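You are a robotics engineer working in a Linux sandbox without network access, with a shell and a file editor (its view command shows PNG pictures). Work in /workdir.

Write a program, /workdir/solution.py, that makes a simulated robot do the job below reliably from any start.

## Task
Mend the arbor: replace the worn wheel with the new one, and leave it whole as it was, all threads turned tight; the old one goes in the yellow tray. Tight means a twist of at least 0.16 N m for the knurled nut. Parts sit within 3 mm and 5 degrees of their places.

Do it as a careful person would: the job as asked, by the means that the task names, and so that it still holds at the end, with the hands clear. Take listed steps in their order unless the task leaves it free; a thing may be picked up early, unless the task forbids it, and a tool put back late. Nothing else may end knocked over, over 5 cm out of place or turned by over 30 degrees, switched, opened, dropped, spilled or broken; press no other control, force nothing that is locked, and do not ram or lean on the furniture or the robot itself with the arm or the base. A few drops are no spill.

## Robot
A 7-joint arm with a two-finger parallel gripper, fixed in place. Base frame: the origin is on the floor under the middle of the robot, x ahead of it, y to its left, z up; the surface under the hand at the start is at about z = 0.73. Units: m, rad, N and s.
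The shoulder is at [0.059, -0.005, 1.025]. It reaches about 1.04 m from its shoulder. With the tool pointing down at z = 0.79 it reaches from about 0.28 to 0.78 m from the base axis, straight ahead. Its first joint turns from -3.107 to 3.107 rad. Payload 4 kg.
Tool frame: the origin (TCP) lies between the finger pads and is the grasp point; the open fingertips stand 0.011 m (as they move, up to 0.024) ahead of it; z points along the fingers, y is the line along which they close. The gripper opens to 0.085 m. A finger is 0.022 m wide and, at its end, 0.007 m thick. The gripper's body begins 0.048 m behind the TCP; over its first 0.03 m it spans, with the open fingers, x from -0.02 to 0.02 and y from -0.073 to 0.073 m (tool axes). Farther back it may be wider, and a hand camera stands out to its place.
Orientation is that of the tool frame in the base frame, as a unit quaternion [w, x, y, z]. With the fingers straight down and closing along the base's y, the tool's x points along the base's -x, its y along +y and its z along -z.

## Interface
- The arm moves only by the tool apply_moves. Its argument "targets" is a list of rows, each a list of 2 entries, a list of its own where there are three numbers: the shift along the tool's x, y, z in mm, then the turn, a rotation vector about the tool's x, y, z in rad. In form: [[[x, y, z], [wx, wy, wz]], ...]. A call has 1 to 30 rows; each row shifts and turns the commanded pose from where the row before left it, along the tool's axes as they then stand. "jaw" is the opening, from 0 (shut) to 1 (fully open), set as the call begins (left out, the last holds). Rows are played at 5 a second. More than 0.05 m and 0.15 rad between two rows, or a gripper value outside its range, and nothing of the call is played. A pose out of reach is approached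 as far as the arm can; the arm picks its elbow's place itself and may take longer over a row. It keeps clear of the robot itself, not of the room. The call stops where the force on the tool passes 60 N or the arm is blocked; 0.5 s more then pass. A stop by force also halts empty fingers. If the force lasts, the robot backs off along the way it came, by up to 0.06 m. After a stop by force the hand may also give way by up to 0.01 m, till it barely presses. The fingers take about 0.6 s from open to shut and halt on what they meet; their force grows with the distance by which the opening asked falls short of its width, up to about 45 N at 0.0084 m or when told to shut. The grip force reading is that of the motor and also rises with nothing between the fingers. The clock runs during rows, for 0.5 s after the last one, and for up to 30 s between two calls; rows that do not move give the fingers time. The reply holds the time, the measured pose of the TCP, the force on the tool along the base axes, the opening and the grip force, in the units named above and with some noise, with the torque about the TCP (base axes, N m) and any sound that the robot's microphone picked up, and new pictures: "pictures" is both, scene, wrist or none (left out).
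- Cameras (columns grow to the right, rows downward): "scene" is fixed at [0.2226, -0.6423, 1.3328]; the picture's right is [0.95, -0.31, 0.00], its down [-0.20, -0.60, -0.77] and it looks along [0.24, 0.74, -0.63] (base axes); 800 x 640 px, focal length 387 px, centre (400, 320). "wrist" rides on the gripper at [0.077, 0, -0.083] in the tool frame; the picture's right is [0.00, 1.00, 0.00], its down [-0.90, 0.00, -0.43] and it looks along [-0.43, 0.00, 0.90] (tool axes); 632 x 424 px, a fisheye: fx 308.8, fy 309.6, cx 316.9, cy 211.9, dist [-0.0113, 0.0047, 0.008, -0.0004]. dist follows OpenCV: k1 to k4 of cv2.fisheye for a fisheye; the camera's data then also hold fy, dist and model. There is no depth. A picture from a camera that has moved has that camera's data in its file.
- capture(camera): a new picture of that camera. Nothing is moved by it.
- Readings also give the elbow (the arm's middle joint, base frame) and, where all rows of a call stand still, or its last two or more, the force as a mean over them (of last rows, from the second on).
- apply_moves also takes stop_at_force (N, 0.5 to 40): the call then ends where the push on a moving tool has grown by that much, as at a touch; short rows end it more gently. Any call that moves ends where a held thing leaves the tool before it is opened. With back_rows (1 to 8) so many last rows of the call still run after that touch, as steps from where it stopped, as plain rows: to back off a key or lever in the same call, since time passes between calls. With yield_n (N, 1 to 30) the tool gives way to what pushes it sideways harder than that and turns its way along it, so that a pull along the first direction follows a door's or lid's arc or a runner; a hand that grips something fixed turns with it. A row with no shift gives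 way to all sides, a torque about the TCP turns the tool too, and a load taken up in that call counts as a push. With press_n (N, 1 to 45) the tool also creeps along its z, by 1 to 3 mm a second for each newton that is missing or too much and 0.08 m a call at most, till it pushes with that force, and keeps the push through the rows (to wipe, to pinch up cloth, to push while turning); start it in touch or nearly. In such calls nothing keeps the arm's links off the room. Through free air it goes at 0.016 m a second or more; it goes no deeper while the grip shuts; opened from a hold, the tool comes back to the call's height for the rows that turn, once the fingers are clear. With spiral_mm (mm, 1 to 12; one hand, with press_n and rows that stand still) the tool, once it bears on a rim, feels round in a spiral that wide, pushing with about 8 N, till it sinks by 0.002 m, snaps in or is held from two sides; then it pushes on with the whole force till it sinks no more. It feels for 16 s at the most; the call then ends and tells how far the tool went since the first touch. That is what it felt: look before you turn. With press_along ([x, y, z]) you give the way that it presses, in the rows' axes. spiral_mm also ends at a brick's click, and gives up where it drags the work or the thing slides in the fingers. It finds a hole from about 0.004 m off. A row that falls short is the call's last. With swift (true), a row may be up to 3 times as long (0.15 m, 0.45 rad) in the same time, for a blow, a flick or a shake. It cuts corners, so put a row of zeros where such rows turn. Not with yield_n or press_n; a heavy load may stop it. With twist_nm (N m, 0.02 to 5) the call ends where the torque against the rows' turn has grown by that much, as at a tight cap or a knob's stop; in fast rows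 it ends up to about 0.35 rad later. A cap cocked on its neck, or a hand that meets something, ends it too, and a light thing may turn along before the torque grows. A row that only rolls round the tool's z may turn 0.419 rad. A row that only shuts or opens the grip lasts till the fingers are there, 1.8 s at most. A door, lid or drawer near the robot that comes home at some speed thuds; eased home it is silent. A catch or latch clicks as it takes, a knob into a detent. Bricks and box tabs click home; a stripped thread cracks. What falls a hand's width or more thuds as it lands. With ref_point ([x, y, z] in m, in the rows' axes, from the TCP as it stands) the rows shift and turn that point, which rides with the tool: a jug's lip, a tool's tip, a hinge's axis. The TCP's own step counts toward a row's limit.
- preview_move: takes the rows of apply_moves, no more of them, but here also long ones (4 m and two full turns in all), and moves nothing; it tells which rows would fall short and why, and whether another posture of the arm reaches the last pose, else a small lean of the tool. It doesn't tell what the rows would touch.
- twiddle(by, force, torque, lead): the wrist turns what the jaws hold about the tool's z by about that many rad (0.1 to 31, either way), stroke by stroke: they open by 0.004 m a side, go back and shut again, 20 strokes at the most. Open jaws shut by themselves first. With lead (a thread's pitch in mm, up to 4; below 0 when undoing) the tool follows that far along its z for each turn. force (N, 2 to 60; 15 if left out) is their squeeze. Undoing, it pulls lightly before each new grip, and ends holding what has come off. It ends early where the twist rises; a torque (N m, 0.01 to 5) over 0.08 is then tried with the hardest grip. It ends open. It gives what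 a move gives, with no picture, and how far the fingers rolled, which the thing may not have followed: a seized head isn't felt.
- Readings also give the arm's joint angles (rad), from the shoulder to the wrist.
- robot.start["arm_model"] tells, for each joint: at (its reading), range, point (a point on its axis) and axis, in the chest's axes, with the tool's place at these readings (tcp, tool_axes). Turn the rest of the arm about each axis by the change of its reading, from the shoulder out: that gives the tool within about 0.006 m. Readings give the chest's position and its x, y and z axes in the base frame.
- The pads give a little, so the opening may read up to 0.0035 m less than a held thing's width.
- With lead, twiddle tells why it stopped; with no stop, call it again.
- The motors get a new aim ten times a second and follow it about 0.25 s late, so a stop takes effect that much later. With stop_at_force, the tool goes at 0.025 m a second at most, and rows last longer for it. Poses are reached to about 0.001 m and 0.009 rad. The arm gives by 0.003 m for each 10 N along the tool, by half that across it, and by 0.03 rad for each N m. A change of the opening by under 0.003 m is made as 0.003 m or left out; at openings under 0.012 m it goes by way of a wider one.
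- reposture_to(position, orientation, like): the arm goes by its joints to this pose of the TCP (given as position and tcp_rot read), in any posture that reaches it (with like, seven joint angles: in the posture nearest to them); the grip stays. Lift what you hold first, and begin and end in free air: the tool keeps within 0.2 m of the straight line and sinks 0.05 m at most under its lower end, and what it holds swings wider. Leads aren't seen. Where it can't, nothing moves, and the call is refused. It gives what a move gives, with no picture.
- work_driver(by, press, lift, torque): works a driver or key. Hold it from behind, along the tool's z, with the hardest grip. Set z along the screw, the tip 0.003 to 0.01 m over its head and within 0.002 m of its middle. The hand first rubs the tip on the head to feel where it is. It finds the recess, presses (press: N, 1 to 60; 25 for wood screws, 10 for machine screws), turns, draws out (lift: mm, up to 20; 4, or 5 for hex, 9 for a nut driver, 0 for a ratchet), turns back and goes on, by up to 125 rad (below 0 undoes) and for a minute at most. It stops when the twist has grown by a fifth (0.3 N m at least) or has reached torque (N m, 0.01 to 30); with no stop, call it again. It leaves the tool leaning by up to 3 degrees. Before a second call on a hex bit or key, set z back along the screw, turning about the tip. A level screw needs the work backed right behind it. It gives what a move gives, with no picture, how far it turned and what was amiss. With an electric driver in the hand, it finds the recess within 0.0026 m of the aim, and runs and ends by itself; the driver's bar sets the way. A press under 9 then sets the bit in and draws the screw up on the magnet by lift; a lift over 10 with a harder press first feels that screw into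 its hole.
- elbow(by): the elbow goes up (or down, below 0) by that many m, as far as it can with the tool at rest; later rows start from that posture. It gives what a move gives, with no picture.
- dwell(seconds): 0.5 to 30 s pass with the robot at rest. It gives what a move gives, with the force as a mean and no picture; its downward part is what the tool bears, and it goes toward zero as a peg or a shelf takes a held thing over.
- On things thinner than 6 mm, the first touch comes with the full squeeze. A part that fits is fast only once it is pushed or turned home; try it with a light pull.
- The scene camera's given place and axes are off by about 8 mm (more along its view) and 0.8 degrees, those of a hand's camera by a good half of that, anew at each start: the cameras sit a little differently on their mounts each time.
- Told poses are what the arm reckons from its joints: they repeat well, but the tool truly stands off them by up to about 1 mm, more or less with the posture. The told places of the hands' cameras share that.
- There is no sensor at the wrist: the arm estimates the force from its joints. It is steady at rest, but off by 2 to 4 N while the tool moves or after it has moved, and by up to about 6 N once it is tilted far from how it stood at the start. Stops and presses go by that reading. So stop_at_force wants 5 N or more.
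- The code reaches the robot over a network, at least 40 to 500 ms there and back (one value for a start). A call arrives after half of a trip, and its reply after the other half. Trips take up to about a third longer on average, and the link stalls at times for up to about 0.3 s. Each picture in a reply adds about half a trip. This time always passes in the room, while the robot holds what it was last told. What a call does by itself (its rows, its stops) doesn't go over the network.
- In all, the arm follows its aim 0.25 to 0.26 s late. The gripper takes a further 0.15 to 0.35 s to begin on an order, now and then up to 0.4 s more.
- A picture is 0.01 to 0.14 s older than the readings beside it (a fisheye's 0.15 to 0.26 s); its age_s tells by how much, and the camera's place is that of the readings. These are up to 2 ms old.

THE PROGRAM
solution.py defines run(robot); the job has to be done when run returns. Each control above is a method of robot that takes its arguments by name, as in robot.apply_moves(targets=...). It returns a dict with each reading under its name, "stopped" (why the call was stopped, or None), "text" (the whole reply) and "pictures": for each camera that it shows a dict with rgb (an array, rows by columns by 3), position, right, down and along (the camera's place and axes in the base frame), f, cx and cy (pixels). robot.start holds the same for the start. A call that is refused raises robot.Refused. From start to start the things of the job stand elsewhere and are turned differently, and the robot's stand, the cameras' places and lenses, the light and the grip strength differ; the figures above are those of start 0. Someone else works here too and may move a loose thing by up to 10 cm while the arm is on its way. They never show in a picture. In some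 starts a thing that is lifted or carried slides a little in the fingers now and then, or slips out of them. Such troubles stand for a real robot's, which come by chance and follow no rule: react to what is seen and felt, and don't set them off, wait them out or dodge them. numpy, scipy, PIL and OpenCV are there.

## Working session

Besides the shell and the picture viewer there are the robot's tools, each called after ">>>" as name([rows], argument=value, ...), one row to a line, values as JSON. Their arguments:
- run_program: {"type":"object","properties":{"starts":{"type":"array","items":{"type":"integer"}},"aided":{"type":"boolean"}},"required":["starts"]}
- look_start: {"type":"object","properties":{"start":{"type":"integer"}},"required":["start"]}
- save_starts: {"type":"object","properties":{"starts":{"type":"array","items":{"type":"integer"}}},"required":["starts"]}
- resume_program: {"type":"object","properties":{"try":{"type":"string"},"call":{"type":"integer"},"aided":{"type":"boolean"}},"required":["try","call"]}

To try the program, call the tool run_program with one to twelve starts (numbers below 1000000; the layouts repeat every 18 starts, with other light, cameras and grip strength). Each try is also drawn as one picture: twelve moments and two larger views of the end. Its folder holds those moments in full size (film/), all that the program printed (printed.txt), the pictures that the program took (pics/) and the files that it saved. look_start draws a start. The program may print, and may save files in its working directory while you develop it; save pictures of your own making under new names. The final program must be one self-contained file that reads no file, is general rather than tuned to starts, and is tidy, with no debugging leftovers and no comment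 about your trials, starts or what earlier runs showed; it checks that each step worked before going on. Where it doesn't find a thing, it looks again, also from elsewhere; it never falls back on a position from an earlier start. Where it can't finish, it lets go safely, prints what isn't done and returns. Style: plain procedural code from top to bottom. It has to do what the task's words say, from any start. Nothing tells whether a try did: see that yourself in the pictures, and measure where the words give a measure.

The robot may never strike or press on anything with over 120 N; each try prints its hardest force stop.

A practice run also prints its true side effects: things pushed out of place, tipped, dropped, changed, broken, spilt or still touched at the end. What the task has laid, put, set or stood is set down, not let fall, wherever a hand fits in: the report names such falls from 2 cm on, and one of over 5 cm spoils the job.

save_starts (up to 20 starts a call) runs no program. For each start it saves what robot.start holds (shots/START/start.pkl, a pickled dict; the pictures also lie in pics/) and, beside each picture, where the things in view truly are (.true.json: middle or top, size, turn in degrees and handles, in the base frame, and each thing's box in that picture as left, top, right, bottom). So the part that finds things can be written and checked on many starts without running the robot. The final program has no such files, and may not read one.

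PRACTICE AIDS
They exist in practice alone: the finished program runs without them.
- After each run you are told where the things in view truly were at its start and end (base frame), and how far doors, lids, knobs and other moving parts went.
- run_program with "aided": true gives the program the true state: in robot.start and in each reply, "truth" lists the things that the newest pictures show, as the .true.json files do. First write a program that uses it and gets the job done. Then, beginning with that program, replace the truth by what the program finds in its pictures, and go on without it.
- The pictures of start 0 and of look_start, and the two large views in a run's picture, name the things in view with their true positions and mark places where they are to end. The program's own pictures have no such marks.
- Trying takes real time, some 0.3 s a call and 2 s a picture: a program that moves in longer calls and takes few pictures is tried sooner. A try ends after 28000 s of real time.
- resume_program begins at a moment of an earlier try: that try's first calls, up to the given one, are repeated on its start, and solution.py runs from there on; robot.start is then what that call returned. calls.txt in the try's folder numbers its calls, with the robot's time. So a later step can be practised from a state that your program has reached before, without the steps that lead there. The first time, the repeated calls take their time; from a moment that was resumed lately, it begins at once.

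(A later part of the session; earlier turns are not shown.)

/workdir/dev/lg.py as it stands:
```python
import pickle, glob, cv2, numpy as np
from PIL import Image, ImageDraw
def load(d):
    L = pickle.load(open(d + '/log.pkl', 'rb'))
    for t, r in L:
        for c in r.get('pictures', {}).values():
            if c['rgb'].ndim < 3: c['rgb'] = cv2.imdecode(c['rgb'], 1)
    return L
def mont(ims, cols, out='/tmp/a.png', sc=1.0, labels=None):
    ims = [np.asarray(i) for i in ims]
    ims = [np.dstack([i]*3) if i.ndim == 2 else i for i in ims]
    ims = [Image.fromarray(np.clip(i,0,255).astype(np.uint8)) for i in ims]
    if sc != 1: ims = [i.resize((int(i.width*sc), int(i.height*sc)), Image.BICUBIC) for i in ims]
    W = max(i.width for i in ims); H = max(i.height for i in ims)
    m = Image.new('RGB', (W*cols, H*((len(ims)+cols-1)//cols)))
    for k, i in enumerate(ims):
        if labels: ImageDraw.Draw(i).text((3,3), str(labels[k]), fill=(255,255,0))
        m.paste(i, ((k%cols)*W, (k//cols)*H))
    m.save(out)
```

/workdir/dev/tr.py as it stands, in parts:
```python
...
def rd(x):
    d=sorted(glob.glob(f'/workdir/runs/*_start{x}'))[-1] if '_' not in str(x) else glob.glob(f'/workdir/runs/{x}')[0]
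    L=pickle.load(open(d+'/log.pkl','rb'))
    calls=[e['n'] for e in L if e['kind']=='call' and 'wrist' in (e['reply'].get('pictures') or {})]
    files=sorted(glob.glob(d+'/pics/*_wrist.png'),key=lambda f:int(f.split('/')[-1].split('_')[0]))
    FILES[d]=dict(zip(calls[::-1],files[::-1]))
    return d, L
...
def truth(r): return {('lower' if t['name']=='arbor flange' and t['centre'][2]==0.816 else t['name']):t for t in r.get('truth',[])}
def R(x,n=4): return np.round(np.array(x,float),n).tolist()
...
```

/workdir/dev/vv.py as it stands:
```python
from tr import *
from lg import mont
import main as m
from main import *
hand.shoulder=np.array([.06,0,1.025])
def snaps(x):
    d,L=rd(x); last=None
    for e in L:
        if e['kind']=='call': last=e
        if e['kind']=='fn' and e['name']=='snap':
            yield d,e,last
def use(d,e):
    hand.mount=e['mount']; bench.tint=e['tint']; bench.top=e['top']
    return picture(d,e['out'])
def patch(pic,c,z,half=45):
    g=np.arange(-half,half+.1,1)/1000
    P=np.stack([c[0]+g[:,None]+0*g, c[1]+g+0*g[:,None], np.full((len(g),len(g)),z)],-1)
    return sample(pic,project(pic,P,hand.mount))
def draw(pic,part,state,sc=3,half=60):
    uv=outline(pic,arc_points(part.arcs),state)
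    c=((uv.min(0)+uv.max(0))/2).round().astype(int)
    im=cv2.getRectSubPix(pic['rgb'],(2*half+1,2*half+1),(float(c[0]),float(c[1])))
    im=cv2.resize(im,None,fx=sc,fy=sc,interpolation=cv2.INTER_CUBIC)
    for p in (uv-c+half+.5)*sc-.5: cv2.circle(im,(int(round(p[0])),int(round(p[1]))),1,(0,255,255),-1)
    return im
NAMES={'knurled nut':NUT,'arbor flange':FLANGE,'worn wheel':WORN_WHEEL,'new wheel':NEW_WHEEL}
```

>>> run_program(starts=[3036,4008,4010,4004,4007,3996,4026,4044,4028,4022,4025,4014], aided=true)

```text
start 3036: the program ran to its end; ended at 968 s after 578 calls; force stops 0; side effects: ga nut on the floor; picture: runs/030_start3036/film.png
truly, at the start (base frame, m): arbor middle [0.489, -0.005, 0.796], turned -109.0 degrees; new wheel middle [0.564, 0.207, 0.747], turned 133.0 degrees; arbor flange middle [0.489, -0.005, 0.844], turned -109.0 degrees; knurled nut middle [0.489, -0.005, 0.857], turned -109.0 degrees; worn wheel middle [0.489, -0.005, 0.83], turned -109.0 degrees; tray top [0.605, -0.225, 0.734], turned -92.0 degrees
truly, at the end (base frame, m): arbor middle [0.489, -0.005, 0.796], turned -109.0 degrees; new wheel middle [0.489, -0.005, 0.83], turned -160.0 degrees; arbor flange middle [0.489, -0.005, 0.844], turned -45.0 degrees; worn wheel middle [0.606, -0.225, 0.742], turned -109.0 degrees; tray top [0.606, -0.225, 0.734], turned -92.0 degrees; yellow tray middle [0.606, -0.225, 0.745], turned -92.0 degrees; end stop middle [0.825, 0.005, 0.752], turned -103.0 degrees
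Trying again: the nut slipped out of the fingers.
Trying again: the nut is nowhere to be seen.
Trying again: the nut is nowhere to be seen.
Trying again: the nut is nowhere to be seen.
Trying again: the fingers did not close on the nut.
Trying again: the fingers did not close on the nut.
Trying again: the nut is nowhere to be seen.
Trying again: the nut is nowhere to be seen.
Stopped: the nut is nowhere to be seen. Not done: put the nut on, tighten the nut, check the tray.

start 4008: the program ran to its end; ended at 527 s after 283 calls; force stops 0; side effects: none; picture: runs/030_start4008/film.png
truly, at the start (base frame, m): arbor middle [0.489, -0.005, 0.796], turned -109.0 degrees; new wheel middle [0.564, 0.206, 0.747], turned 133.0 degrees; arbor flange middle [0.489, -0.005, 0.844], turned -109.0 degrees; knurled nut middle [0.489, -0.005, 0.857], turned -109.0 degrees; worn wheel middle [0.489, -0.005, 0.83], turned -109.0 degrees; tray top [0.605, -0.225, 0.734], turned -92.0 degrees; wheel board middle [0.611, 0.261, 0.74], turned -88.0 degrees
truly, at the end (base frame, m): arbor middle [0.489, -0.005, 0.796], turned -109.0 degrees; new wheel middle [0.489, -0.005, 0.83], turned -166.0 degrees; arbor flange middle [0.489, -0.005, 0.844], turned -47.0 degrees; knurled nut middle [0.489, -0.005, 0.857], turned -136.0 degrees; worn wheel middle [0.605, -0.226, 0.742], turned -108.0 degrees; tray top [0.606, -0.226, 0.734], turned -92.0 degrees; yellow tray middle [0.606, -0.226, 0.745], turned -92.0 degrees
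Trying again: the flange slipped out of the fingers.
Done: the new wheel is on, the nut is tight and the worn wheel is in the tray.

start 4010: the program ran to its end; ended at 628 s after 266 calls; force stops 0; side effects: none; picture: runs/030_start4010/film.png
truly, at the start (base frame, m): arbor middle [0.543, -0.043, 0.796], turned -94.0 degrees; new wheel middle [0.524, 0.208, 0.747], turned 133.0 degrees; arbor flange middle [0.543, -0.043, 0.844], turned -94.0 degrees; knurled nut middle [0.543, -0.043, 0.857], turned -94.0 degrees; worn wheel middle [0.543, -0.043, 0.83], turned -94.0 degrees; tray top [0.624, -0.217, 0.734], turned -68.0 degrees; yellow tray middle [0.624, -0.217, 0.745], turned -68.0 degrees
truly, at the end (base frame, m): arbor middle [0.543, -0.043, 0.796], turned -94.0 degrees; new wheel middle [0.543, -0.043, 0.83], turned -166.0 degrees; arbor flange middle [0.543, -0.043, 0.844], turned 19.0 degrees; knurled nut middle [0.543, -0.043, 0.857], turned 18.0 degrees; worn wheel middle [0.625, -0.217, 0.742], turned -67.0 degrees; tray top [0.624, -0.217, 0.734], turned -68.0 degrees; yellow tray middle [0.624, -0.217, 0.745], turned -68.0 degrees
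Trying again: the flange slipped out of the fingers.
Done: the new wheel is on, the nut is tight and the worn wheel is in the tray.

start 4004: the program ran to its end; ended at 1043 s after 520 calls; force stops 0; side effects: none; picture: runs/030_start4004/film.png
truly, at the start (base frame, m): arbor middle [0.541, -0.136, 0.796], turned -77.0 degrees; new wheel middle [0.492, 0.004, 0.747], turned 6.0 degrees; arbor flange middle [0.541, -0.136, 0.844], turned -77.0 degrees; knurled nut middle [0.541, -0.136, 0.857], turned -77.0 degrees; worn wheel middle [0.541, -0.136, 0.83], turned -77.0 degrees; tray top [0.547, -0.339, 0.734], turned -90.0 degrees; wheel board middle [0.492, 0.098, 0.74], turned -76.0 degrees
truly, at the end (base frame, m): arbor middle [0.541, -0.136, 0.796], turned -77.0 degrees; new wheel middle [0.541, -0.136, 0.83], turned 63.0 degrees; arbor flange middle [0.541, -0.136, 0.844], turned 131.0 degrees; knurled nut middle [0.541, -0.136, 0.857], turned -92.0 degrees; worn wheel middle [0.548, -0.339, 0.742], turned -60.0 degrees; tray top [0.547, -0.34, 0.734], turned -90.0 degrees; yellow tray middle [0.547, -0.34, 0.745], turned -90.0 degrees; end stop middle [0.775, -0.145, 0.752], turned -103.0 degrees
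Trying again: the flange slipped out of the fingers.
Trying again: the nut slipped out of the fingers.
Trying again: the nut slipped out of the fingers.
Trying again: the nut slipped out of the fingers.
Trying again: the nut slipped out of the fingers.
Done: the new wheel is on, the nut is tight and the worn wheel is in the tray.

start 4007: the program ran to its end; ended at 932 s after 551 calls; force stops 0; side effects: ga nut on the floor; picture: runs/030_start4007/film.png
truly, at the start (base frame, m): arbor middle [0.545, -0.018, 0.796], turned -31.0 degrees; new wheel middle [0.537, 0.206, 0.747], turned -143.0 degrees; arbor flange middle [0.545, -0.018, 0.844], turned -31.0 degrees; knurled nut middle [0.545, -0.018, 0.857], turned -31.0 degrees; worn wheel middle [0.545, -0.018, 0.83], turned -31.0 degrees; tray top [0.622, -0.252, 0.734], turned -93.0 degrees; yellow tray middle [0.622, -0.252, 0.745], turned -93.0 degrees
truly, at the end (base frame, m): arbor middle [0.543, -0.017, 0.796], turned -29.0 degrees; new wheel middle [0.544, -0.017, 0.83], turned -85.0 degrees; arbor flange middle [0.543, -0.017, 0.844], turned 41.0 degrees; knurled nut middle [0.146, 0.474, 0.007], turned -152.0 degrees; worn wheel middle [0.622, -0.252, 0.742], turned -29.0 degrees; tray top [0.622, -0.252, 0.734], turned -93.0 degrees; black plug middle [0.655, 0.429, 0.737], turned 90.0 degrees; black plug middle [0.653, 0.468, 0.737], turned 90.0 degrees; red plug middle [0.655, 0.486, 0.737], turned 90.0 degrees; red plug middle [0.655, 0.522, 0.737], turned 90.0 degrees; blue plug middle [0.655, 0.543, 0.737], turned 90.0 degrees; blue plug middle [0.655, 0.579, 0.737], turned 90.0 degrees; black hose middle [0.759, 0.449, 0.734]; wheel board middle [0.58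, 0.213, 0.74], turned -72.0 degrees; red hose middle [0.761, 0.505, 0.734]; blue hose middle [0.761, 0.561, 0.734]
Trying again: the nut slipped out of the fingers.
Trying again: the worn wheel slipped in the fingers.
Trying again: the worn wheel slipped out of the fingers.
Trying again: the flange slipped out of the fingers.
Trying again: the nut is nowhere to be seen.
Trying again: the fingers did not close on the nut.
Trying again: the fingers did not close on the nut.
Trying again: the nut is nowhere to be seen.
Trying again: the nut is nowhere to be seen.
Trying again: the nut is nowhere to be seen.
Trying again: the nut is nowhere to be seen.
Stopped: the fingers did not close on the nut. Not done: put the nut on, tighten the nut, check the tray.

start 3996: the program ran to its end; ended at 595 s after 304 calls; force stops 0; side effects: none; picture: runs/030_start3996/film.png
truly, at the start (base frame, m): arbor middle [0.569, 0.021, 0.796], turned -80.0 degrees; new wheel middle [0.49, 0.233, 0.747], turned -4.0 degrees; arbor flange middle [0.569, 0.021, 0.844], turned -80.0 degrees; knurled nut middle [0.569, 0.021, 0.857], turned -80.0 degrees; worn wheel middle [0.569, 0.021, 0.83], turned -80.0 degrees; tray top [0.51, -0.231, 0.734], turned -98.0 degrees; yellow tray middle [0.51, -0.231, 0.745], turned -98.0 degrees; end stop middle [0.775, 0.005, 0.752], turned -103.0 degrees
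truly, at the end (base frame, m): arbor middle [0.569, 0.021, 0.796], turned -80.0 degrees; new wheel middle [0.569, 0.021, 0.83], turned 90.0 degrees; arbor flange middle [0.569, 0.021, 0.844], turned 21.0 degrees; knurled nut middle [0.569, 0.021, 0.857], turned 18.0 degrees; worn wheel middle [0.51, -0.233, 0.742], turned -89.0 degrees; tray top [0.51, -0.231, 0.734], turned -98.0 degrees; yellow tray middle [0.51, -0.231, 0.745], turned -98.0 degrees
Trying again: the flange is not where it was seen.
Done: the new wheel is on, the nut is tight and the worn wheel is in the tray.

start 4026: the program ran to its end; ended at 543 s after 288 calls; force stops 0; side effects: none; picture: runs/030_start4026/film.png
truly, at the start (base frame, m): arbor middle [0.489, -0.005, 0.796], turned -109.0 degrees; new wheel middle [0.564, 0.207, 0.747], turned 133.0 degrees; arbor flange middle [0.489, -0.005, 0.844], turned -109.0 degrees; knurled nut middle [0.489, -0.005, 0.857], turned -109.0 degrees; worn wheel middle [0.489, -0.005, 0.83], turned -109.0 degrees; tray top [0.605, -0.225, 0.734], turned -92.0 degrees; yellow tray middle [0.605, -0.225, 0.745], turned -92.0 degrees
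truly, at the end (base frame, m): arbor middle [0.489, -0.005, 0.796], turned -109.0 degrees; new wheel middle [0.489, -0.005, 0.83], turned -161.0 degrees; arbor flange middle [0.489, -0.005, 0.844], turned -47.0 degrees; knurled nut middle [0.489, -0.005, 0.857], turned -134.0 degrees; worn wheel middle [0.605, -0.224, 0.742], turned -110.0 degrees; tray top [0.606, -0.225, 0.734], turned -92.0 degrees; yellow tray middle [0.606, -0.225, 0.745], turned -92.0 degrees
Done: the new wheel is on, the nut is tight and the worn wheel is in the tray.

start 4044: the program ran to its end; ended at 635 s after 304 calls; force stops 0; side effects: none; picture: runs/030_start4044/film.png
truly, at the start (base frame, m): arbor middle [0.489, -0.005, 0.796], turned -109.0 degrees; new wheel middle [0.564, 0.207, 0.747], turned 133.0 degrees; arbor flange middle [0.489, -0.005, 0.844], turned -109.0 degrees; knurled nut middle [0.489, -0.005, 0.857], turned -109.0 degrees; worn wheel middle [0.489, -0.005, 0.83], turned -109.0 degrees; tray top [0.605, -0.225, 0.734], turned -92.0 degrees; yellow tray middle [0.605, -0.225, 0.745], turned -92.0 degrees
truly, at the end (base frame, m): arbor middle [0.489, -0.005, 0.796], turned -109.0 degrees; new wheel middle [0.489, -0.005, 0.83], turned -165.0 degrees; arbor flange middle [0.489, -0.005, 0.844], turned -48.0 degrees; knurled nut middle [0.489, -0.005, 0.857], turned -135.0 degrees; worn wheel middle [0.605, -0.225, 0.742], turned -108.0 degrees; tray top [0.606, -0.225, 0.734], turned -92.0 degrees; yellow tray middle [0.606, -0.225, 0.745], turned -92.0 degrees
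Trying again: the new wheel slipped out of the fingers.
Done: the new wheel is on, the nut is tight and the worn wheel is in the tray.

start 4028: the program ran to its end; ended at 569 s after 271 calls; force stops 0; side effects: none; picture: runs/030_start4028/film.png
truly, at the start (base frame, m): arbor middle [0.543, -0.043, 0.796], turned -94.0 degrees; new wheel middle [0.524, 0.208, 0.747], turned 133.0 degrees; arbor flange middle [0.543, -0.043, 0.844], turned -94.0 degrees; knurled nut middle [0.543, -0.043, 0.857], turned -94.0 degrees; worn wheel middle [0.543, -0.043, 0.83], turned -94.0 degrees; tray top [0.624, -0.217, 0.734], turned -68.0 degrees; yellow tray middle [0.624, -0.217, 0.745], turned -68.0 degrees
truly, at the end (base frame, m): arbor middle [0.543, -0.043, 0.796], turned -94.0 degrees; new wheel middle [0.543, -0.043, 0.83], turned -167.0 degrees; arbor flange middle [0.543, -0.043, 0.844], turned 8.0 degrees; knurled nut middle [0.543, -0.043, 0.857], turned -13.0 degrees; worn wheel middle [0.624, -0.218, 0.742], turned -67.0 degrees; tray top [0.624, -0.217, 0.734], turned -68.0 degrees; yellow tray middle [0.624, -0.217, 0.745], turned -68.0 degrees
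Done: the new wheel is on, the nut is tight and the worn wheel is in the tray.

start 4022: the program ran to its end; ended at 527 s after 279 calls; force stops 0; side effects: none; picture: runs/030_start4022/film.png
truly, at the start (base frame, m): arbor middle [0.541, -0.136, 0.796], turned -77.0 degrees; new wheel middle [0.492, 0.004, 0.747], turned 6.0 degrees; arbor flange middle [0.541, -0.136, 0.844], turned -77.0 degrees; knurled nut middle [0.541, -0.136, 0.857], turned -77.0 degrees; worn wheel middle [0.541, -0.136, 0.83], turned -77.0 degrees; tray top [0.547, -0.34, 0.734], turned -90.0 degrees; yellow tray middle [0.547, -0.34, 0.745], turned -90.0 degrees
truly, at the end (base frame, m): arbor middle [0.541, -0.136, 0.796], turned -77.0 degrees; new wheel middle [0.541, -0.136, 0.83], turned 62.0 degrees; arbor flange middle [0.541, -0.136, 0.844], turned 27.0 degrees; knurled nut middle [0.541, -0.136, 0.857], turned 48.0 degrees; worn wheel middle [0.547, -0.34, 0.742], turned -60.0 degrees; tray top [0.547, -0.34, 0.734], turned -90.0 degrees; yellow tray middle [0.547, -0.34, 0.745], turned -90.0 degrees; end stop middle [0.775, -0.145, 0.752], turned -103.0 degrees
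Done: the new wheel is on, the nut is tight and the worn wheel is in the tray.

start 4025: the program ran to its end; ended at 644 s after 301 calls; force stops 0; side effects: none; picture: runs/030_start4025/film.png
truly, at the start (base frame, m): arbor middle [0.545, -0.018, 0.796], turned -31.0 degrees; new wheel middle [0.537, 0.206, 0.747], turned -143.0 degrees; arbor flange middle [0.545, -0.018, 0.844], turned -31.0 degrees; knurled nut middle [0.545, -0.018, 0.857], turned -31.0 degrees; worn wheel middle [0.545, -0.018, 0.83], turned -31.0 degrees; tray top [0.621, -0.252, 0.734], turned -93.0 degrees; wheel board middle [0.58, 0.213, 0.74], turned -72.0 degrees; yellow tray middle [0.621, -0.252, 0.745], turned -93.0 degrees
truly, at the end (base frame, m): arbor middle [0.544, -0.018, 0.796], turned -31.0 degrees; new wheel middle [0.544, -0.018, 0.83], turned -94.0 degrees; arbor flange middle [0.544, -0.018, 0.844], turned 75.0 degrees; knurled nut middle [0.544, -0.018, 0.857], turned 59.0 degrees; worn wheel middle [0.622, -0.252, 0.742], turned -27.0 degrees; tray top [0.621, -0.252, 0.734], turned -93.0 degrees; yellow tray middle [0.621, -0.252, 0.745], turned -93.0 degrees; end stop middle [0.825, -0.045, 0.752], turned -103.0 degrees
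Trying again: the new wheel is not where it was seen.
Trying again: the flange slipped out of the fingers.
Done: the new wheel is on, the nut is tight and the worn wheel is in the tray.

start 4014: the program ran to its end; ended at 542 s after 281 calls; force stops 0; side effects: none; picture: runs/030_start4014/film.png
truly, at the start (base frame, m): arbor middle [0.569, 0.021, 0.796], turned -80.0 degrees; new wheel middle [0.49, 0.233, 0.747], turned -4.0 degrees; arbor flange middle [0.569, 0.021, 0.844], turned -80.0 degrees; knurled nut middle [0.569, 0.021, 0.857], turned -80.0 degrees; worn wheel middle [0.569, 0.021, 0.83], turned -80.0 degrees; tray top [0.51, -0.231, 0.734], turned -98.0 degrees; yellow tray middle [0.51, -0.231, 0.745], turned -98.0 degrees; end stop middle [0.775, 0.005, 0.752], turned -103.0 degrees
truly, at the end (base frame, m): arbor middle [0.569, 0.021, 0.796], turned -80.0 degrees; new wheel middle [0.569, 0.021, 0.83], turned 90.0 degrees; arbor flange middle [0.569, 0.021, 0.844], turned -5.0 degrees; knurled nut middle [0.569, 0.021, 0.857], turned 37.0 degrees; worn wheel middle [0.51, -0.231, 0.742], turned -90.0 degrees; tray top [0.51, -0.231, 0.734], turned -98.0 degrees; yellow tray middle [0.51, -0.231, 0.745], turned -98.0 degrees
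Done: the new wheel is on, the nut is tight and the worn wheel is in the tray.
```

```bash
cd /workdir/dev; python3 t9.py 030 | cut -c1-900
```

```text
start3036 tilts [90, 0, 0, 0] Tz [] [88 the nut slipped out of the fingers] at[0.43, 0.113, 0.903] retry>take_off>park>set_down>travel ->knurled nut[0.847, -3.06, 0.014]/90 [242 the nut is nowhere to be seen] [292 the nut is nowhere to be seen] [342 the nut is nowhere to be seen] [383 the fingers did not close on the nut] [418 the fingers did not close on the nut] [470 the nut is nowhere to be seen] [523 the nut is nowhere to be seen] [576 the nut is nowhere to be seen]
start3996 tilts [0, 0, 0, 0] Tz [0.36, 0.11, 0.57] [170 the flange is not where it was seen]
start4004 tilts [0, 0, 0, 0] Tz [-0.09, 0.46, 0.2] [100 the flange slipped out of the fingers] at[0.417, -0.168, 0.902] retry>take_off>park>set_down>travel ->arbor flange[0.459, -0.154, 0.736]/0 [197 the nut slipped out of the fingers] at[0.467, -0.113, 0.904] retry>put_on>slide_on>travel ->knurled nut[0.451, -0.079, 0.744]/90 [293 the nut slipped out of the fingers] at[0.391, -0.078, 0.803] retry>put_on>slide_on>turn_over>tip>park>set_down ->knurled nut[0.779, -0.086, 0.744]/90 [347 the nut slipped out of the fingers] at[0.391, -0.077, 0.763] retry>put_on>pick_up>lay_flat>tip>park>set_down>lower ->knurled nut[0.392, -0.07, 0.737]/180 [397 the nut slipped out of the fingers] at[0.392, -0.07, 0.774] retry>put_on>slide_on>turn_over>tip>park>set_down>lower ->knurled nut[0.397, -0.038, 0.737]/0
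start4007 tilts [180, 0, 0, 0] Tz [] [73 the nut slipped out of the fingers] at[0.432, 0.047, 0.902] retry>take_off>park>set_down>travel ->knurled nut[0.146, 0.474, 0.007]/180 [108 the worn wheel slipped in the fingers] at[0.545, -0.017, 0.883] retry>take_off>lift_off [111 the worn wheel slipped out of the finger] at[0.554, -0.075, 0.914] retry>take_off>lay_in_tray>search>look>travel ->worn wheel[0.566, -0.216, 0.914]/1 ->worn wheel[0.566, -0.216, 0.914]/1 [182 the flange slipped out of the fingers] at[0.425, 0.046, 0.884] retry>put_on>slide_on>travel>rise ->arbor flange[0.422, 0.045, 0.736]/0 [265 the nut is nowhere to be seen] [306 the fingers did not close on the nut] [339 the fingers did not close on the nut] [385 the nut is nowhere to be seen] [431 the nut is nowhere to be seen] [475 the nut is nowhere to be seen] [517 the nut is nowhere to be seen] [548 the fingers did not close on
start4008 tilts [0, 0, 0, 0] Tz [0.4, 0.36, 0.57] [111 the flange slipped out of the fingers] at[0.42, 0.206, 0.9] retry>take_off>park>set_down>travel ->arbor flange[0.412, 0.219, 0.736]/0
start4010 tilts [0, 0, 0, 0] Tz [0.27, 0.39, 0.57] [94 the flange slipped out of the fingers] at[0.42, -0.096, 0.901] retry>take_off>park>set_down>travel ->arbor flange[0.42, -0.1, 0.736]/0
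start4014 tilts [0, 0, 0, 0] Tz [0.18, 0.27, 0.15]
start4022 tilts [0, 0, 0, 0] Tz [0.33, 0.69, 0.38]
start4025 tilts [0, 0, 0, 0] Tz [-0.05, 0.47, 0.44] [130 the new wheel is not where it was seen] [177 the flange slipped out of the fingers] at[0.457, -0.136, 0.903] retry>put_on>slide_on>travel ->arbor flange[0.446, -0.15, 0.736]/0
start4026 tilts [0, 0, 0, 0] Tz [-0.01, 0.26, 0.06]
start4028 tilts [0, 0, 0, 0] Tz [-0.08, 0.12, 0.26]
start4044 tilts [0, 0, 0, 0] Tz [0.29, 0.06, 0.49] [154 the new wheel slipped out of the fingers] at[0.564, 0.207, 0.808] retry>put_on>pick_up ->new wheel[0.563, 0.21, 0.747]/0
```

View /workdir/runs/030_start4007/film.png

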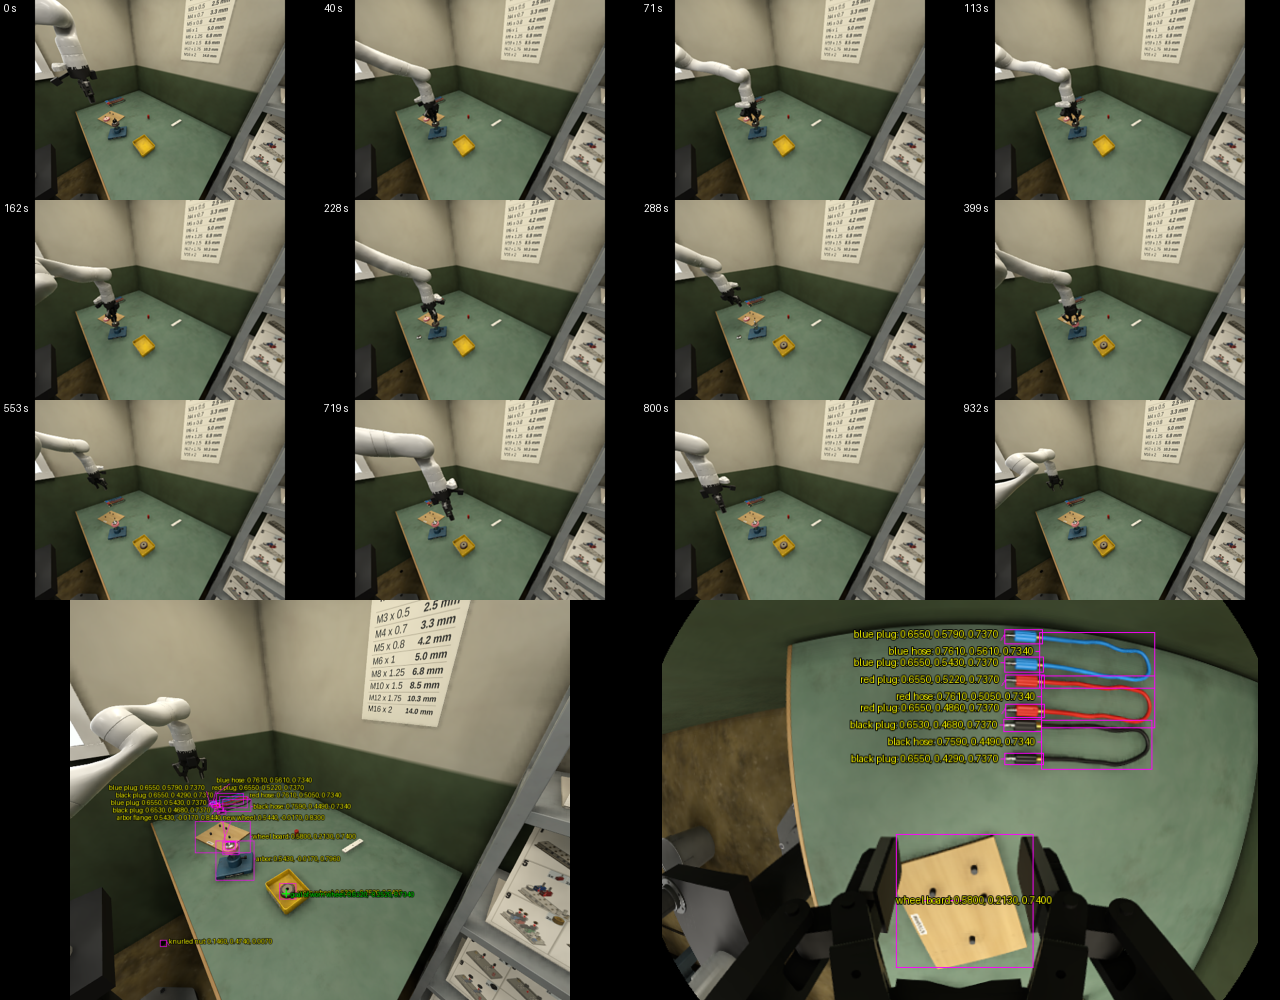

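```bash
cd /workdir/dev; cat > t16.py <<'EOF'
from vv import *
rows=[]
for dd in sorted(glob.glob('/workdir/runs/0*_start*')):
    if not os.path.exists(dd+'/log.pkl'): continue
    try: d,L=rd(dd.split('/')[-1])
    except Exception: continue
    C=[e for e in L if e.get('kind')=='call']
    for i,e in enumerate(C):
        if e['name']=='apply_moves' and 'left the tool' in str(e['reply'].get('stopped')) and e.get('part') and i+1<len(C) and C[i+1]['reply'].get('width',1)<0.008:
            k=[k for k,p in NAMES.items() if p.name==e['part']][0]
            prev=[c for c in C[:i] if 'position' in c['reply']][-1]
            v=np.array(e['reply']['position'])-prev['reply']['position']
            land=None
            for c in C[i+1:]:
                if c.get('part')==e['part']: break
                t=truth(c['reply']) if c['name']=='capture' else {}
                if k in t: land=t[k]; break
            if land is None: continue
            p=np.array(e['reply']['position']); q=np.array(land['centre'])
            w,x,y,z=e['reply']['tcp_rot']; A=Rotation.from_quat([x,y,z,w]).as_matrix()
            rows.append((e['part'],dd[-13:],e['n'],R(p,3),'mv',R(v,2),'yaw %.1f'%np.arctan2(A[0,1],-A[1,1]),'d',R(q[:2]-p[:2],3),'z',q[2],land['tilt'],'>'.join(e['chain'][3:-2])))
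for r in sorted(rows,key=lambda r:r[0]): print(*r)
EOF
python3 - <<'EOF'
s=open('/workdir/dev/t16.py').read()
open('/workdir/dev/t16.py','w').write('import os\n'+s)
EOF
python3 t16.py | cut -c1-210
```

```text
flange s/012_start58 165 [0.538, -0.18, 0.801] mv [-0.0, 0.0, 0.04] yaw -0.4 d [-0.004, -0.008] z 0.736 0 put_on>pick_up
flange 016_start1009 161 [0.582, -0.163, 0.8] mv [0.0, 0.0, 0.05] yaw -0.3 d [-0.003, -0.008] z 0.736 0 put_on>pick_up
flange 020_start1023 132 [0.51, -0.114, 0.802] mv [0.0, 0.0, 0.05] yaw -0.2 d [0.004, 0.003] z 0.736 0 put_on>pick_up
flange 020_start1042 314 [0.575, 0.004, 0.801] mv [-0.0, 0.0, 0.05] yaw 0.0 d [-0.002, 0.005] z 0.736 0 put_on>put_on>pick_up
flange 020_start1042 332 [0.575, 0.007, 0.801] mv [-0.0, -0.0, 0.05] yaw 0.0 d [-0.004, 0.007] z 0.736 0 put_on>put_on>pick_up
new wheel 016_start1022 132 [0.524, 0.209, 0.808] mv [0.0, 0.0, 0.05] yaw 0.4 d [0.0, -0.003] z 0.747 0 put_on>pick_up
new wheel 020_start1003 188 [0.577, -0.158, 0.886] mv [0.0, 0.0, 0.11] yaw -0.8 d [-0.019, 0.025] z 0.738 180 put_on>put_on>pick_up>find_lying>tip>set_down>travel>rise
new wheel 020_start1009 214 [0.602, 0.027, 0.798] mv [-0.0, 0.0, 0.04] yaw 0.0 d [0.0, 0.007] z 0.738 180 put_on>put_on>pick_up
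new wheel 020_start1023 176 [0.515, 0.223, 0.808] mv [-0.0, -0.0, 0.04] yaw 0.4 d [0.001, 0.004] z 0.747 0 put_on>put_on>pick_up
nut s/012_start58 208 [0.525, -0.101, 0.804] mv [0.0, 0.0, 0.04] yaw -0.2 d [0.016, -0.052] z 0.737 0 put_on>pick_up
nut 020_start1023 266 [0.426, -0.044, 0.803] mv [-0.0, -0.0, 0.04] yaw -0.1 d [-0.008, -0.086] z 0.744 90 put_on>put_on>pick_up
nut 020_start1023 323 [0.488, -0.031, 0.805] mv [0.0, -0.0, 0.05] yaw -0.1 d [0.001, 0.003] z 0.737 0 put_on>put_on>pick_up
nut 020_start1023 341 [0.489, -0.028, 0.803] mv [-0.0, 0.0, 0.04] yaw -0.1 d [-0.001, -0.001] z 0.744 90 put_on>put_on>pick_up
nut 020_start1042 203 [0.574, -0.061, 0.875] mv [0.0, -0.0, 0.11] yaw 1.3 d [-0.009, -0.018] z 0.737 180 put_on>turn_over>tip>set_down>travel>rise
nut 020_start1042 517 [0.572, -0.081, 0.802] mv [0.0, -0.0, -0.1] yaw 1.3 d [-0.028, -0.085] z 0.737 180 put_on>put_on>pick_up>find_lying>tip>set_down>travel
nut 020_start2007 294 [0.605, -0.046, 0.804] mv [0.0, 0.0, 0.05] yaw -0.1 d [-0.002, 0.001] z 0.744 90 put_on>put_on>pick_up
```

```bash
cd /workdir/dev; cat > t16.py <<'EOF'
import os
from vv import *
rows=[]
for dd in sorted(glob.glob('/workdir/runs/0*_start*')):
    if not os.path.exists(dd+'/log.pkl'): continue
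    try: d,L=rd(dd.split('/')[-1])
    except Exception: continue
    C=[e for e in L if e.get('kind')=='call']
    for i,e in enumerate(C[:-1]):
        if e['name']=='apply_moves' and e.get('part') and C[i+1]['kw'].get('jaw')==0.0 and C[i+1]['chain'][-1]=='play' and C[i+1]['chain']==e['chain'] and C[i+1]['reply'].get('width',1)<0.008:
            k=[k for k,p in NAMES.items() if p.name==e['part']][0]
            prev=[c for c in C[:i] if 'position' in c['reply']][-1]
            v=np.array(e['reply']['position'])-prev['reply']['position']
            land=None; tl=None
            for c in C[i+1:]:
                t=truth(c['reply']) if c['name']=='capture' else {}
                if k in t: land=t[k]['centre']; tl=t[k]['tilt']; break
                if c.get('part')==e['part'] and c is not C[i+1]: land=c['reply']['position']; tl='?'; break
            if land is None: land=[9,9,9]
            p=np.array(e['reply']['position']); q=np.array(land)
            w,x,y,z=e['reply']['tcp_rot']; A=Rotation.from_quat([x,y,z,w]).as_matrix()
            rows.append((e['part'],dd[-13:],e['n'],R(p,2),'mv',R(v,2),'yaw %.1f'%np.arctan2(A[0,1],-A[1,1]),'d',R(q[:2]-p[:2],3),'z %.2f'%q[2],tl,'>'.join(e['chain'][-5:-2])))
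for r in sorted(rows,key=lambda r:(r[0],r[3][2])): print(*r)
EOF
python3 t16.py | cut -c1-170
```

```text
flange 021_start1022 328 [0.42, 0.18, 0.76] mv [0.0, 0.0, -0.04] yaw 0.5 d [0.001, 0.0] z 0.74 0 park>set_down>lower
flange 021_start1023 93 [0.51, -0.11, 0.78] mv [0.0, -0.0, -0.02] yaw -0.2 d [0.001, -0.0] z 0.74 0 park>set_down>lower
flange 021_start1022 153 [0.42, -0.12, 0.8] mv [-0.0, 0.0, 0.05] yaw -0.3 d [0.002, 0.006] z 0.74 0 put_on>retry>pick_up
flange 021_start1023 455 [0.48, -0.11, 0.8] mv [-0.0, -0.0, 0.04] yaw -0.3 d [-0.003, -0.013] z 0.74 0 put_on>retry>pick_up
flange 021_start2003 375 [0.49, -0.03, 0.8] mv [0.0, 0.0, 0.04] yaw -0.1 d [-0.002, -0.002] z 0.74 0 put_on>retry>pick_up
flange 021_start2007 462 [0.59, -0.12, 0.8] mv [-0.0, -0.0, 0.05] yaw -0.2 d [-0.006, -0.02] z 0.74 0 put_on>retry>pick_up
flange 022_start1017 281 [0.59, -0.12, 0.8] mv [-0.0, 0.0, 0.05] yaw -0.2 d [0.007, 0.048] z 0.74 0 put_on>put_on>pick_up
flange 024_start1009 152 [0.55, -0.24, 0.8] mv [0.0, 0.0, 0.04] yaw -0.5 d [0.001, 0.002] z 0.74 0 put_on>retry>pick_up
flange 024_start1022 152 [0.42, 0.16, 0.8] mv [-0.0, -0.02, 0.04] yaw 1.5 d [0.014, 0.054] z 0.74 0 tip>park>set_down
flange 024_start1022 310 [0.42, -0.11, 0.8] mv [-0.0, 0.0, 0.05] yaw -0.3 d [-0.001, 0.002] z 0.74 0 put_on>put_on>pick_up
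flange s/021_start61 237 [0.48, -0.12, 0.83] mv [0.0, 0.0, -0.07] yaw -0.3 d [0.006, -0.014] z 0.74 0 park>set_down>travel
flange 022_start1009 152 [0.59, -0.17, 0.86] mv [0.0, -0.0, 0.1] yaw -1.2 d [0.011, 0.007] z 0.74 0 set_down>travel>rise
flange 022_start1009 483 [0.58, -0.16, 0.87] mv [-0.0, 0.0, 0.1] yaw -0.9 d [-0.017, 0.025] z 0.74 180 set_down>travel>rise
flange 030_start4007 181 [0.43, 0.05, 0.88] mv [0.0, 0.0, 0.08] yaw 0.1 d [-0.004, -0.001] z 0.74 0 slide_on>travel>rise
flange 021_start1003 365 [0.59, -0.05, 0.9] mv [0.07, -0.05, -0.0] yaw -0.1 d [-0.016, 0.018] z 0.74 0 park>set_down>travel
flange 021_start1009 375 [0.58, -0.08, 0.9] mv [-0.06, 0.01, 0.0] yaw 0.3 d [0.014, -0.004] z 0.80 ? free_place>look>travel
flange 021_start1009 391 [0.6, -0.08, 0.9] mv [-0.04, 0.01, 0.0] yaw 0.4 d [0.024, -0.004] z 0.80 ? free_place>look>travel
flange 021_start1009 407 [0.62, -0.09, 0.9] mv [0.0, 0.0, 0.1] yaw -0.2 d [-0.003, 0.0] z 0.80 ? retry>travel>rise
flange 021_start1009 506 [0.54, -0.07, 0.9] mv [-0.11, 0.02, -0.0] yaw -0.1 d [0.018, -0.003] z 0.80 ? free_place>look>travel
flange 021_start1009 522 [0.58, -0.08, 0.9] mv [-0.03, 0.01, 0.0] yaw 0.4 d [0.01, 0.007] z 0.80 ? free_place>look>travel
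flange 021_start1042 91 [0.6, -0.14, 0.9] mv [-0.12, -0.04, 0.0] yaw -0.3 d [0.052, 0.154] z 0.74 0 park>set_down>travel
flange 021_start1042 414 [0.58, 0.02, 0.9] mv [-0.0, -0.0, 0.1] yaw 0.0 d [-0.016, -0.004] z 0.74 0 retry>travel>rise
flange 021_start1042 471 [0.5, -0.07, 0.9] mv [-0.11, -0.05, -0.0] yaw -0.1 d [0.025, 0.005] z 0.74 0 free_place>look>travel
flange 021_start2002 293 [0.52, -0.02, 0.9] mv [-0.0, 0.0, 0.1] yaw -0.0 d [0.002, 0.001] z 0.74 0 retry>travel>rise
flange 021_start2002 391 [0.54, -0.06, 0.9] mv [-0.03, -0.01, 0.0] yaw 0.6 d [0.016, 0.004] z 0.74 0 free_place>look>travel
flange 021_start2003 196 [0.52, -0.03, 0.9] mv [0.0, 0.0, 0.1] yaw -0.1 d [-0.017, -0.051] z 0.74 0 retry>travel>rise
flange 021_start2007 409 [0.64, -0.1, 0.9] mv [0.05, 0.02, -0.0] yaw 0.8 d [-0.006, -0.01] z 0.74 0 put_on>retry>travel
flange s/021_start58 272 [0.54, 0.0, 0.9] mv [-0.0, -0.0, 0.1] yaw 0.0 d [-0.06, 0.135] z 0.74 0 retry>travel>rise
flange s/021_start59 91 [0.55, -0.02, 0.9] mv [-0.11, -0.08, 0.0] yaw -0.0 d [-0.004, 0.693] z 0.75 90 park>set_down>travel
flange s/021_start61 91 [0.63, -0.15, 0.9] mv [0.0, 0.0, 0.02] yaw -0.3 d [0.0, -0.001] z 0.84 0 look>travel>rise
flange s/021_start61 107 [0.63, -0.15, 0.9] mv [0.0, -0.0, 0.04] yaw -0.3 d [0.0, -0.0] z 0.84 0 retry>take_off>lift_off
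flange s/021_start61 217 [0.42, -0.1, 0.9] mv [-0.14, 0.05, 0.0] yaw -0.2 d [0.023, 0.009] z 0.74 0 free_place>look>travel
flange s/021_start61 253 [0.42, -0.09, 0.9] mv [-0.11, 0.04, 0.0] yaw -0.3 d [0.009, -0.003] z 0.74 0 free_place>look>travel
flange s/021_start61 349 [0.52, -0.12, 0.9] mv [0.04, -0.01, -0.0] yaw 0.6 d [-0.009, 0.001] z 0.74 0 put_on>retry>travel
flange s/021_start61 362 [0.51, -0.12, 0.9] mv [0.0, -0.0, 0.1] yaw -0.8 d [0.086, 0.065] z 0.74 180 retry>travel>rise
flange 022_start1023 327 [0.49, -0.11, 0.9] mv [0.0, -0.0, 0.1] yaw -0.2 d [-0.003, -0.014] z 0.74 0 slide_on>travel>rise
flange 024_start1009 137 [0.61, -0.16, 0.9] mv [0.0, 0.0, 0.1] yaw -0.3 d [-0.056, -0.077] z 0.74 0 look>travel>rise
flange 030_start4004 99 [0.42, -0.17, 0.9] mv [-0.12, -0.03, -0.0] yaw -0.3 d [0.042, 0.014] z 0.74 0 park>set_down>travel
flange 030_start4008 110 [0.42, 0.21, 0.9] mv [-0.07, 0.21, -0.0] yaw -0.0 d [-0.008, 0.013] z 0.74 0 park>set_down>travel
flange 030_start4010 93 [0.42, -0.1, 0.9] mv [-0.12, -0.05, -0.0] yaw -0.1 d [0.0, -0.003] z 0.74 0 park>set_down>travel
flange 030_start4025 176 [0.46, -0.14, 0.9] mv [0.03, 0.04, -0.0] yaw 0.1 d [-0.011, -0.014] z 0.74 0 put_on>slide_on>travel
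new wheel 030_start4044 153 [0.56, 0.21, 0.81] mv [-0.0, 0.0, 0.04] yaw 0.4 d [-0.001, 0.003] z 0.75 0 retry>put_on>pick_up
new wheel 022_start1022 495 [0.52, 0.21, 0.9] mv [0.0, -0.0, 0.09] yaw 0.7 d [0.002, -0.001] z 0.75 0 slide_on>travel>rise
nut 030_start4004 346 [0.39, -0.08, 0.76] mv [0.0, -0.0, -0.04] yaw -1.8 d [0.001, 0.007] z 0.74 180 park>set_down>lower
nut s/021_start58 140 [0.52, -0.08, 0.77] mv [-0.0, 0.0, -0.03] yaw -0.2 d [-0.0, -0.001] z 0.74 0 park>set_down>lower
nut s/021_start58 316 [0.52, -0.08, 0.77] mv [0.0, -0.0, 0.0] yaw -0.2 d [-0.004, -0.007] z 0.74 0 park>set_down>lower
nut s/021_start59 902 [0.51, 0.05, 0.77] mv [0.0, 0.0, -0.03] yaw 0.1 d [0.001, 0.0] z 0.74 180 park>set_down>lower
nut 030_start4004 396 [0.39, -0.07, 0.77] mv [-0.0, -0.0, -0.02] yaw -1.8 d [0.005, 0.032] z 0.74 0 park>set_down>lower
nut 021_start1003 400 [0.57, 0.03, 0.8] mv [-0.0, 0.0, 0.05] yaw 0.1 d [0.014, -0.035] z 0.74 180 put_on>retry>pick_up
nut s/021_start59 2239 [0.51, 0.05, 0.8] mv [-0.0, 0.0, 0.04] yaw 0.1 d [-0.003, 0.011] z 0.74 90 put_on>retry>pick_up
nut 022_start1023 372 [0.49, -0.02, 0.8] mv [0.0, 0.0, 0.05] yaw -0.0 d [0.009, -0.029] z 0.74 90 put_on>put_on>pick_up
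nut 024_start1009 408 [0.59, -0.06, 0.8] mv [-0.01, 0.03, 0.04] yaw -1.3 d [0.006, -0.109] z 0.74 0 tip>park>set_down
nut 024_start1009 430 [0.6, -0.17, 0.8] mv [-0.0, -0.0, 0.04] yaw -0.3 d [0.026, 0.064] z 0.74 180 put_on>put_on>pick_up
nut 030_start4004 292 [0.39, -0.08, 0.8] mv [0.0, 0.01, 0.04] yaw -1.8 d [0.388, -0.008] z 0.74 90 tip>park>set_down
nut s/021_start61 72 [0.48, -0.11, 0.82] mv [0.0, -0.0, -0.08] yaw -0.3 d [0.011, 0.066] z 0.74 180 park>set_down>travel
nut 022_start1009 279 [0.6, -0.09, 0.89] mv [-0.0, -0.0, 0.13] yaw -1.3 d [-0.052, -0.084] z 0.74 180 set_down>travel>rise
nut 021_start1003 134 [0.61, 0.01, 0.9] mv [0.03, -0.0, 0.0] yaw 0.5 d [-0.009, 0.005] z 0.74 0 put_on>retry>travel
nut 021_start1003 244 [0.58, 0.01, 0.9] mv [-0.0, -0.0, 0.1] yaw 0.0 d [-0.023, 0.209] z 0.74 180 retry>travel>rise
nut 021_start1003 501 [0.58, 0.02, 0.9] mv [-0.05, -0.01, 0.0] yaw 0.6 d [0.018, 0.008] z 0.74 180 free_place>look>travel
nut 021_start1009 71 [0.6, -0.08, 0.9] mv [-0.16, 0.02, -0.0] yaw -0.2 d [-0.021, -0.066] z 0.74 180 park>set_down>travel
nut 021_start1022 190 [0.37, -0.0, 0.9] mv [-0.08, -0.04, -0.0] yaw 0.4 d [0.005, 0.007] z 0.74 0 free_place>look>travel
nut 021_start1022 246 [0.45, 0.04, 0.9] mv [0.03, -0.02, -0.0] yaw 1.0 d [-0.008, 0.007] z 0.74 0 put_on>retry>travel
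nut 021_start1022 482 [0.44, 0.05, 0.9] mv [0.02, -0.02, 0.0] yaw 0.7 d [-0.006, 0.006] z 0.74 0 put_on>retry>travel
nut 021_start1022 496 [0.46, 0.04, 0.9] mv [0.03, -0.02, 0.0] yaw 0.9 d [-0.01, 0.004] z 0.74 0 put_on>retry>travel
nut 021_start1023 133 [0.49, -0.03, 0.9] mv [-0.0, 0.0, 0.1] yaw -0.1 d [-0.1, 0.201] z 0.74 180 retry>travel>rise
nut 021_start1023 276 [0.48, -0.03, 0.9] mv [-0.06, 0.0, 0.0] yaw 0.4 d [0.026, -0.013] z 0.74 180 free_place>look>travel
nut 021_start1023 378 [0.49, -0.03, 0.9] mv [0.06, 0.0, 0.0] yaw -0.1 d [-0.036, 0.003] z 0.74 180 park>set_down>travel
nut 021_start1042 216 [0.62, -0.07, 0.9] mv [0.04, -0.01, -0.0] yaw 0.9 d [-0.004, -0.001] z 0.74 0 put_on>retry>travel
nut 021_start2003 452 [0.51, 0.06, 0.9] mv [0.0, -0.0, 0.1] yaw 0.1 d [-0.0, -0.102] z 0.74 90 retry>travel>rise
nut 021_start2005 71 [0.56, -0.13, 0.9] mv [-0.07, 0.02, 0.0] yaw 1.0 d [-0.662, -0.175] z 0.01 90 park>set_down>travel
nut 021_start2007 218 [0.61, -0.04, 0.9] mv [0.0, 0.0, 0.1] yaw -0.1 d [0.012, -0.001] z 0.74 0 retry>travel>rise
nut 021_start2007 233 [0.6, -0.04, 0.9] mv [-0.06, 0.0, 0.0] yaw 0.4 d [0.02, -0.006] z 0.74 0 free_place>look>travel
nut 021_start2007 332 [0.54, -0.04, 0.9] mv [-0.11, 0.0, 0.0] yaw -0.1 d [0.001, 0.003] z 0.74 180 free_place>look>travel
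nut s/021_start59 489 [0.54, 0.05, 0.9] mv [0.03, 0.0, -0.0] yaw 0.7 d [-0.003, 0.011] z 0.74 90 put_on>retry>travel
nut s/021_start59 1539 [0.51, 0.05, 0.9] mv [0.06, 0.01, -0.0] yaw 0.1 d [-0.022, 0.001] z 0.74 180 park>set_down>travel
nut s/021_start59 1877 [0.51, 0.05, 0.9] mv [0.06, 0.01, -0.0] yaw 0.1 d [-0.01, -0.003] z 0.74 180 park>set_down>travel
nut s/021_start61 446 [0.45, -0.17, 0.9] mv [0.03, -0.07, 0.0] yaw -0.4 d [-0.051, 0.072] z 0.74 0 park>set_down>travel
nut 022_start1009 247 [0.59, -0.06, 0.9] mv [-0.01, 0.03, -0.02] yaw -1.3 d [-0.033, 0.067] z 0.74 0 park>set_down>travel
nut 022_start1009 311 [0.6, -0.09, 0.9] mv [-0.0, -0.0, 0.14] yaw -1.3 d [0.048, -0.026] z 0.74 90 set_down>travel>rise
nut 024_start1022 357 [0.42, 0.07, 0.9] mv [0.0, -0.0, 0.1] yaw 0.2 d [0.014, 0.123] z 0.74 180 slide_on>travel>rise
nut 030_start3036 87 [0.43, 0.11, 0.9] mv [-0.06, 0.12, 0.0] yaw 2.4 d [0.417, -3.172] z 0.01 90 park>set_down>travel
nut 030_start4004 196 [0.47, -0.11, 0.9] mv [0.08, -0.02, -0.0] yaw 0.5 d [-0.016, 0.034] z 0.74 90 put_on>slide_on>travel
nut 030_start4007 72 [0.43, 0.05, 0.9] mv [-0.11, 0.07, -0.0] yaw 2.4 d [-0.286, 0.427] z 0.01 180 park>set_down>travel
nut 022_start1009 215 [0.6, -0.09, 0.91] mv [0.0, 0.0, 0.15] yaw -1.3 d [-0.022, -0.004] z 0.74 0 set_down>travel>rise
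nut 022_start1017 200 [0.61, -0.03, 0.91] mv [0.0, 0.0, 0.15] yaw 0.9 d [0.088, -0.064] z 0.74 0 set_down>travel>rise
nut 022_start1022 185 [0.42, 0.08, 0.91] mv [0.0, 0.0, 0.15] yaw 1.4 d [-0.327, 0.097] z 0.05 180 set_down>travel>rise
worn wheel 029_start3018 71 [0.57, -0.08, 0.8] mv [0.03, -0.01, 0.03] yaw -0.3 d [-0.024, 0.01] z 0.75 28 retry>stow_worn_wheel>pick_up
worn wheel s/021_start61 140 [0.63, -0.15, 0.9] mv [0.0, 0.0, 0.05] yaw -0.3 d [-0.001, -0.001] z 0.90 ? retry>take_off>lift_off
worn wheel 030_start4007 110 [0.55, -0.07, 0.91] mv [0.01, -0.06, 0.03] yaw -0.1 d [-0.009, 0.058] z 0.90 ? search>look>travel
worn wheel 024_start1023 111 [0.56, -0.16, 0.92] mv [-0.09, -0.12, 0.02] yaw -0.3 d [0.027, 0.032] z 0.74 0 search>look>travel
worn wheel 028_start3018 132 [0.52, -0.12, 0.92] mv [0.04, -0.11, 0.02] yaw -0.2 d [0.005, 0.051] z 0.76 50 search>look>travel
```

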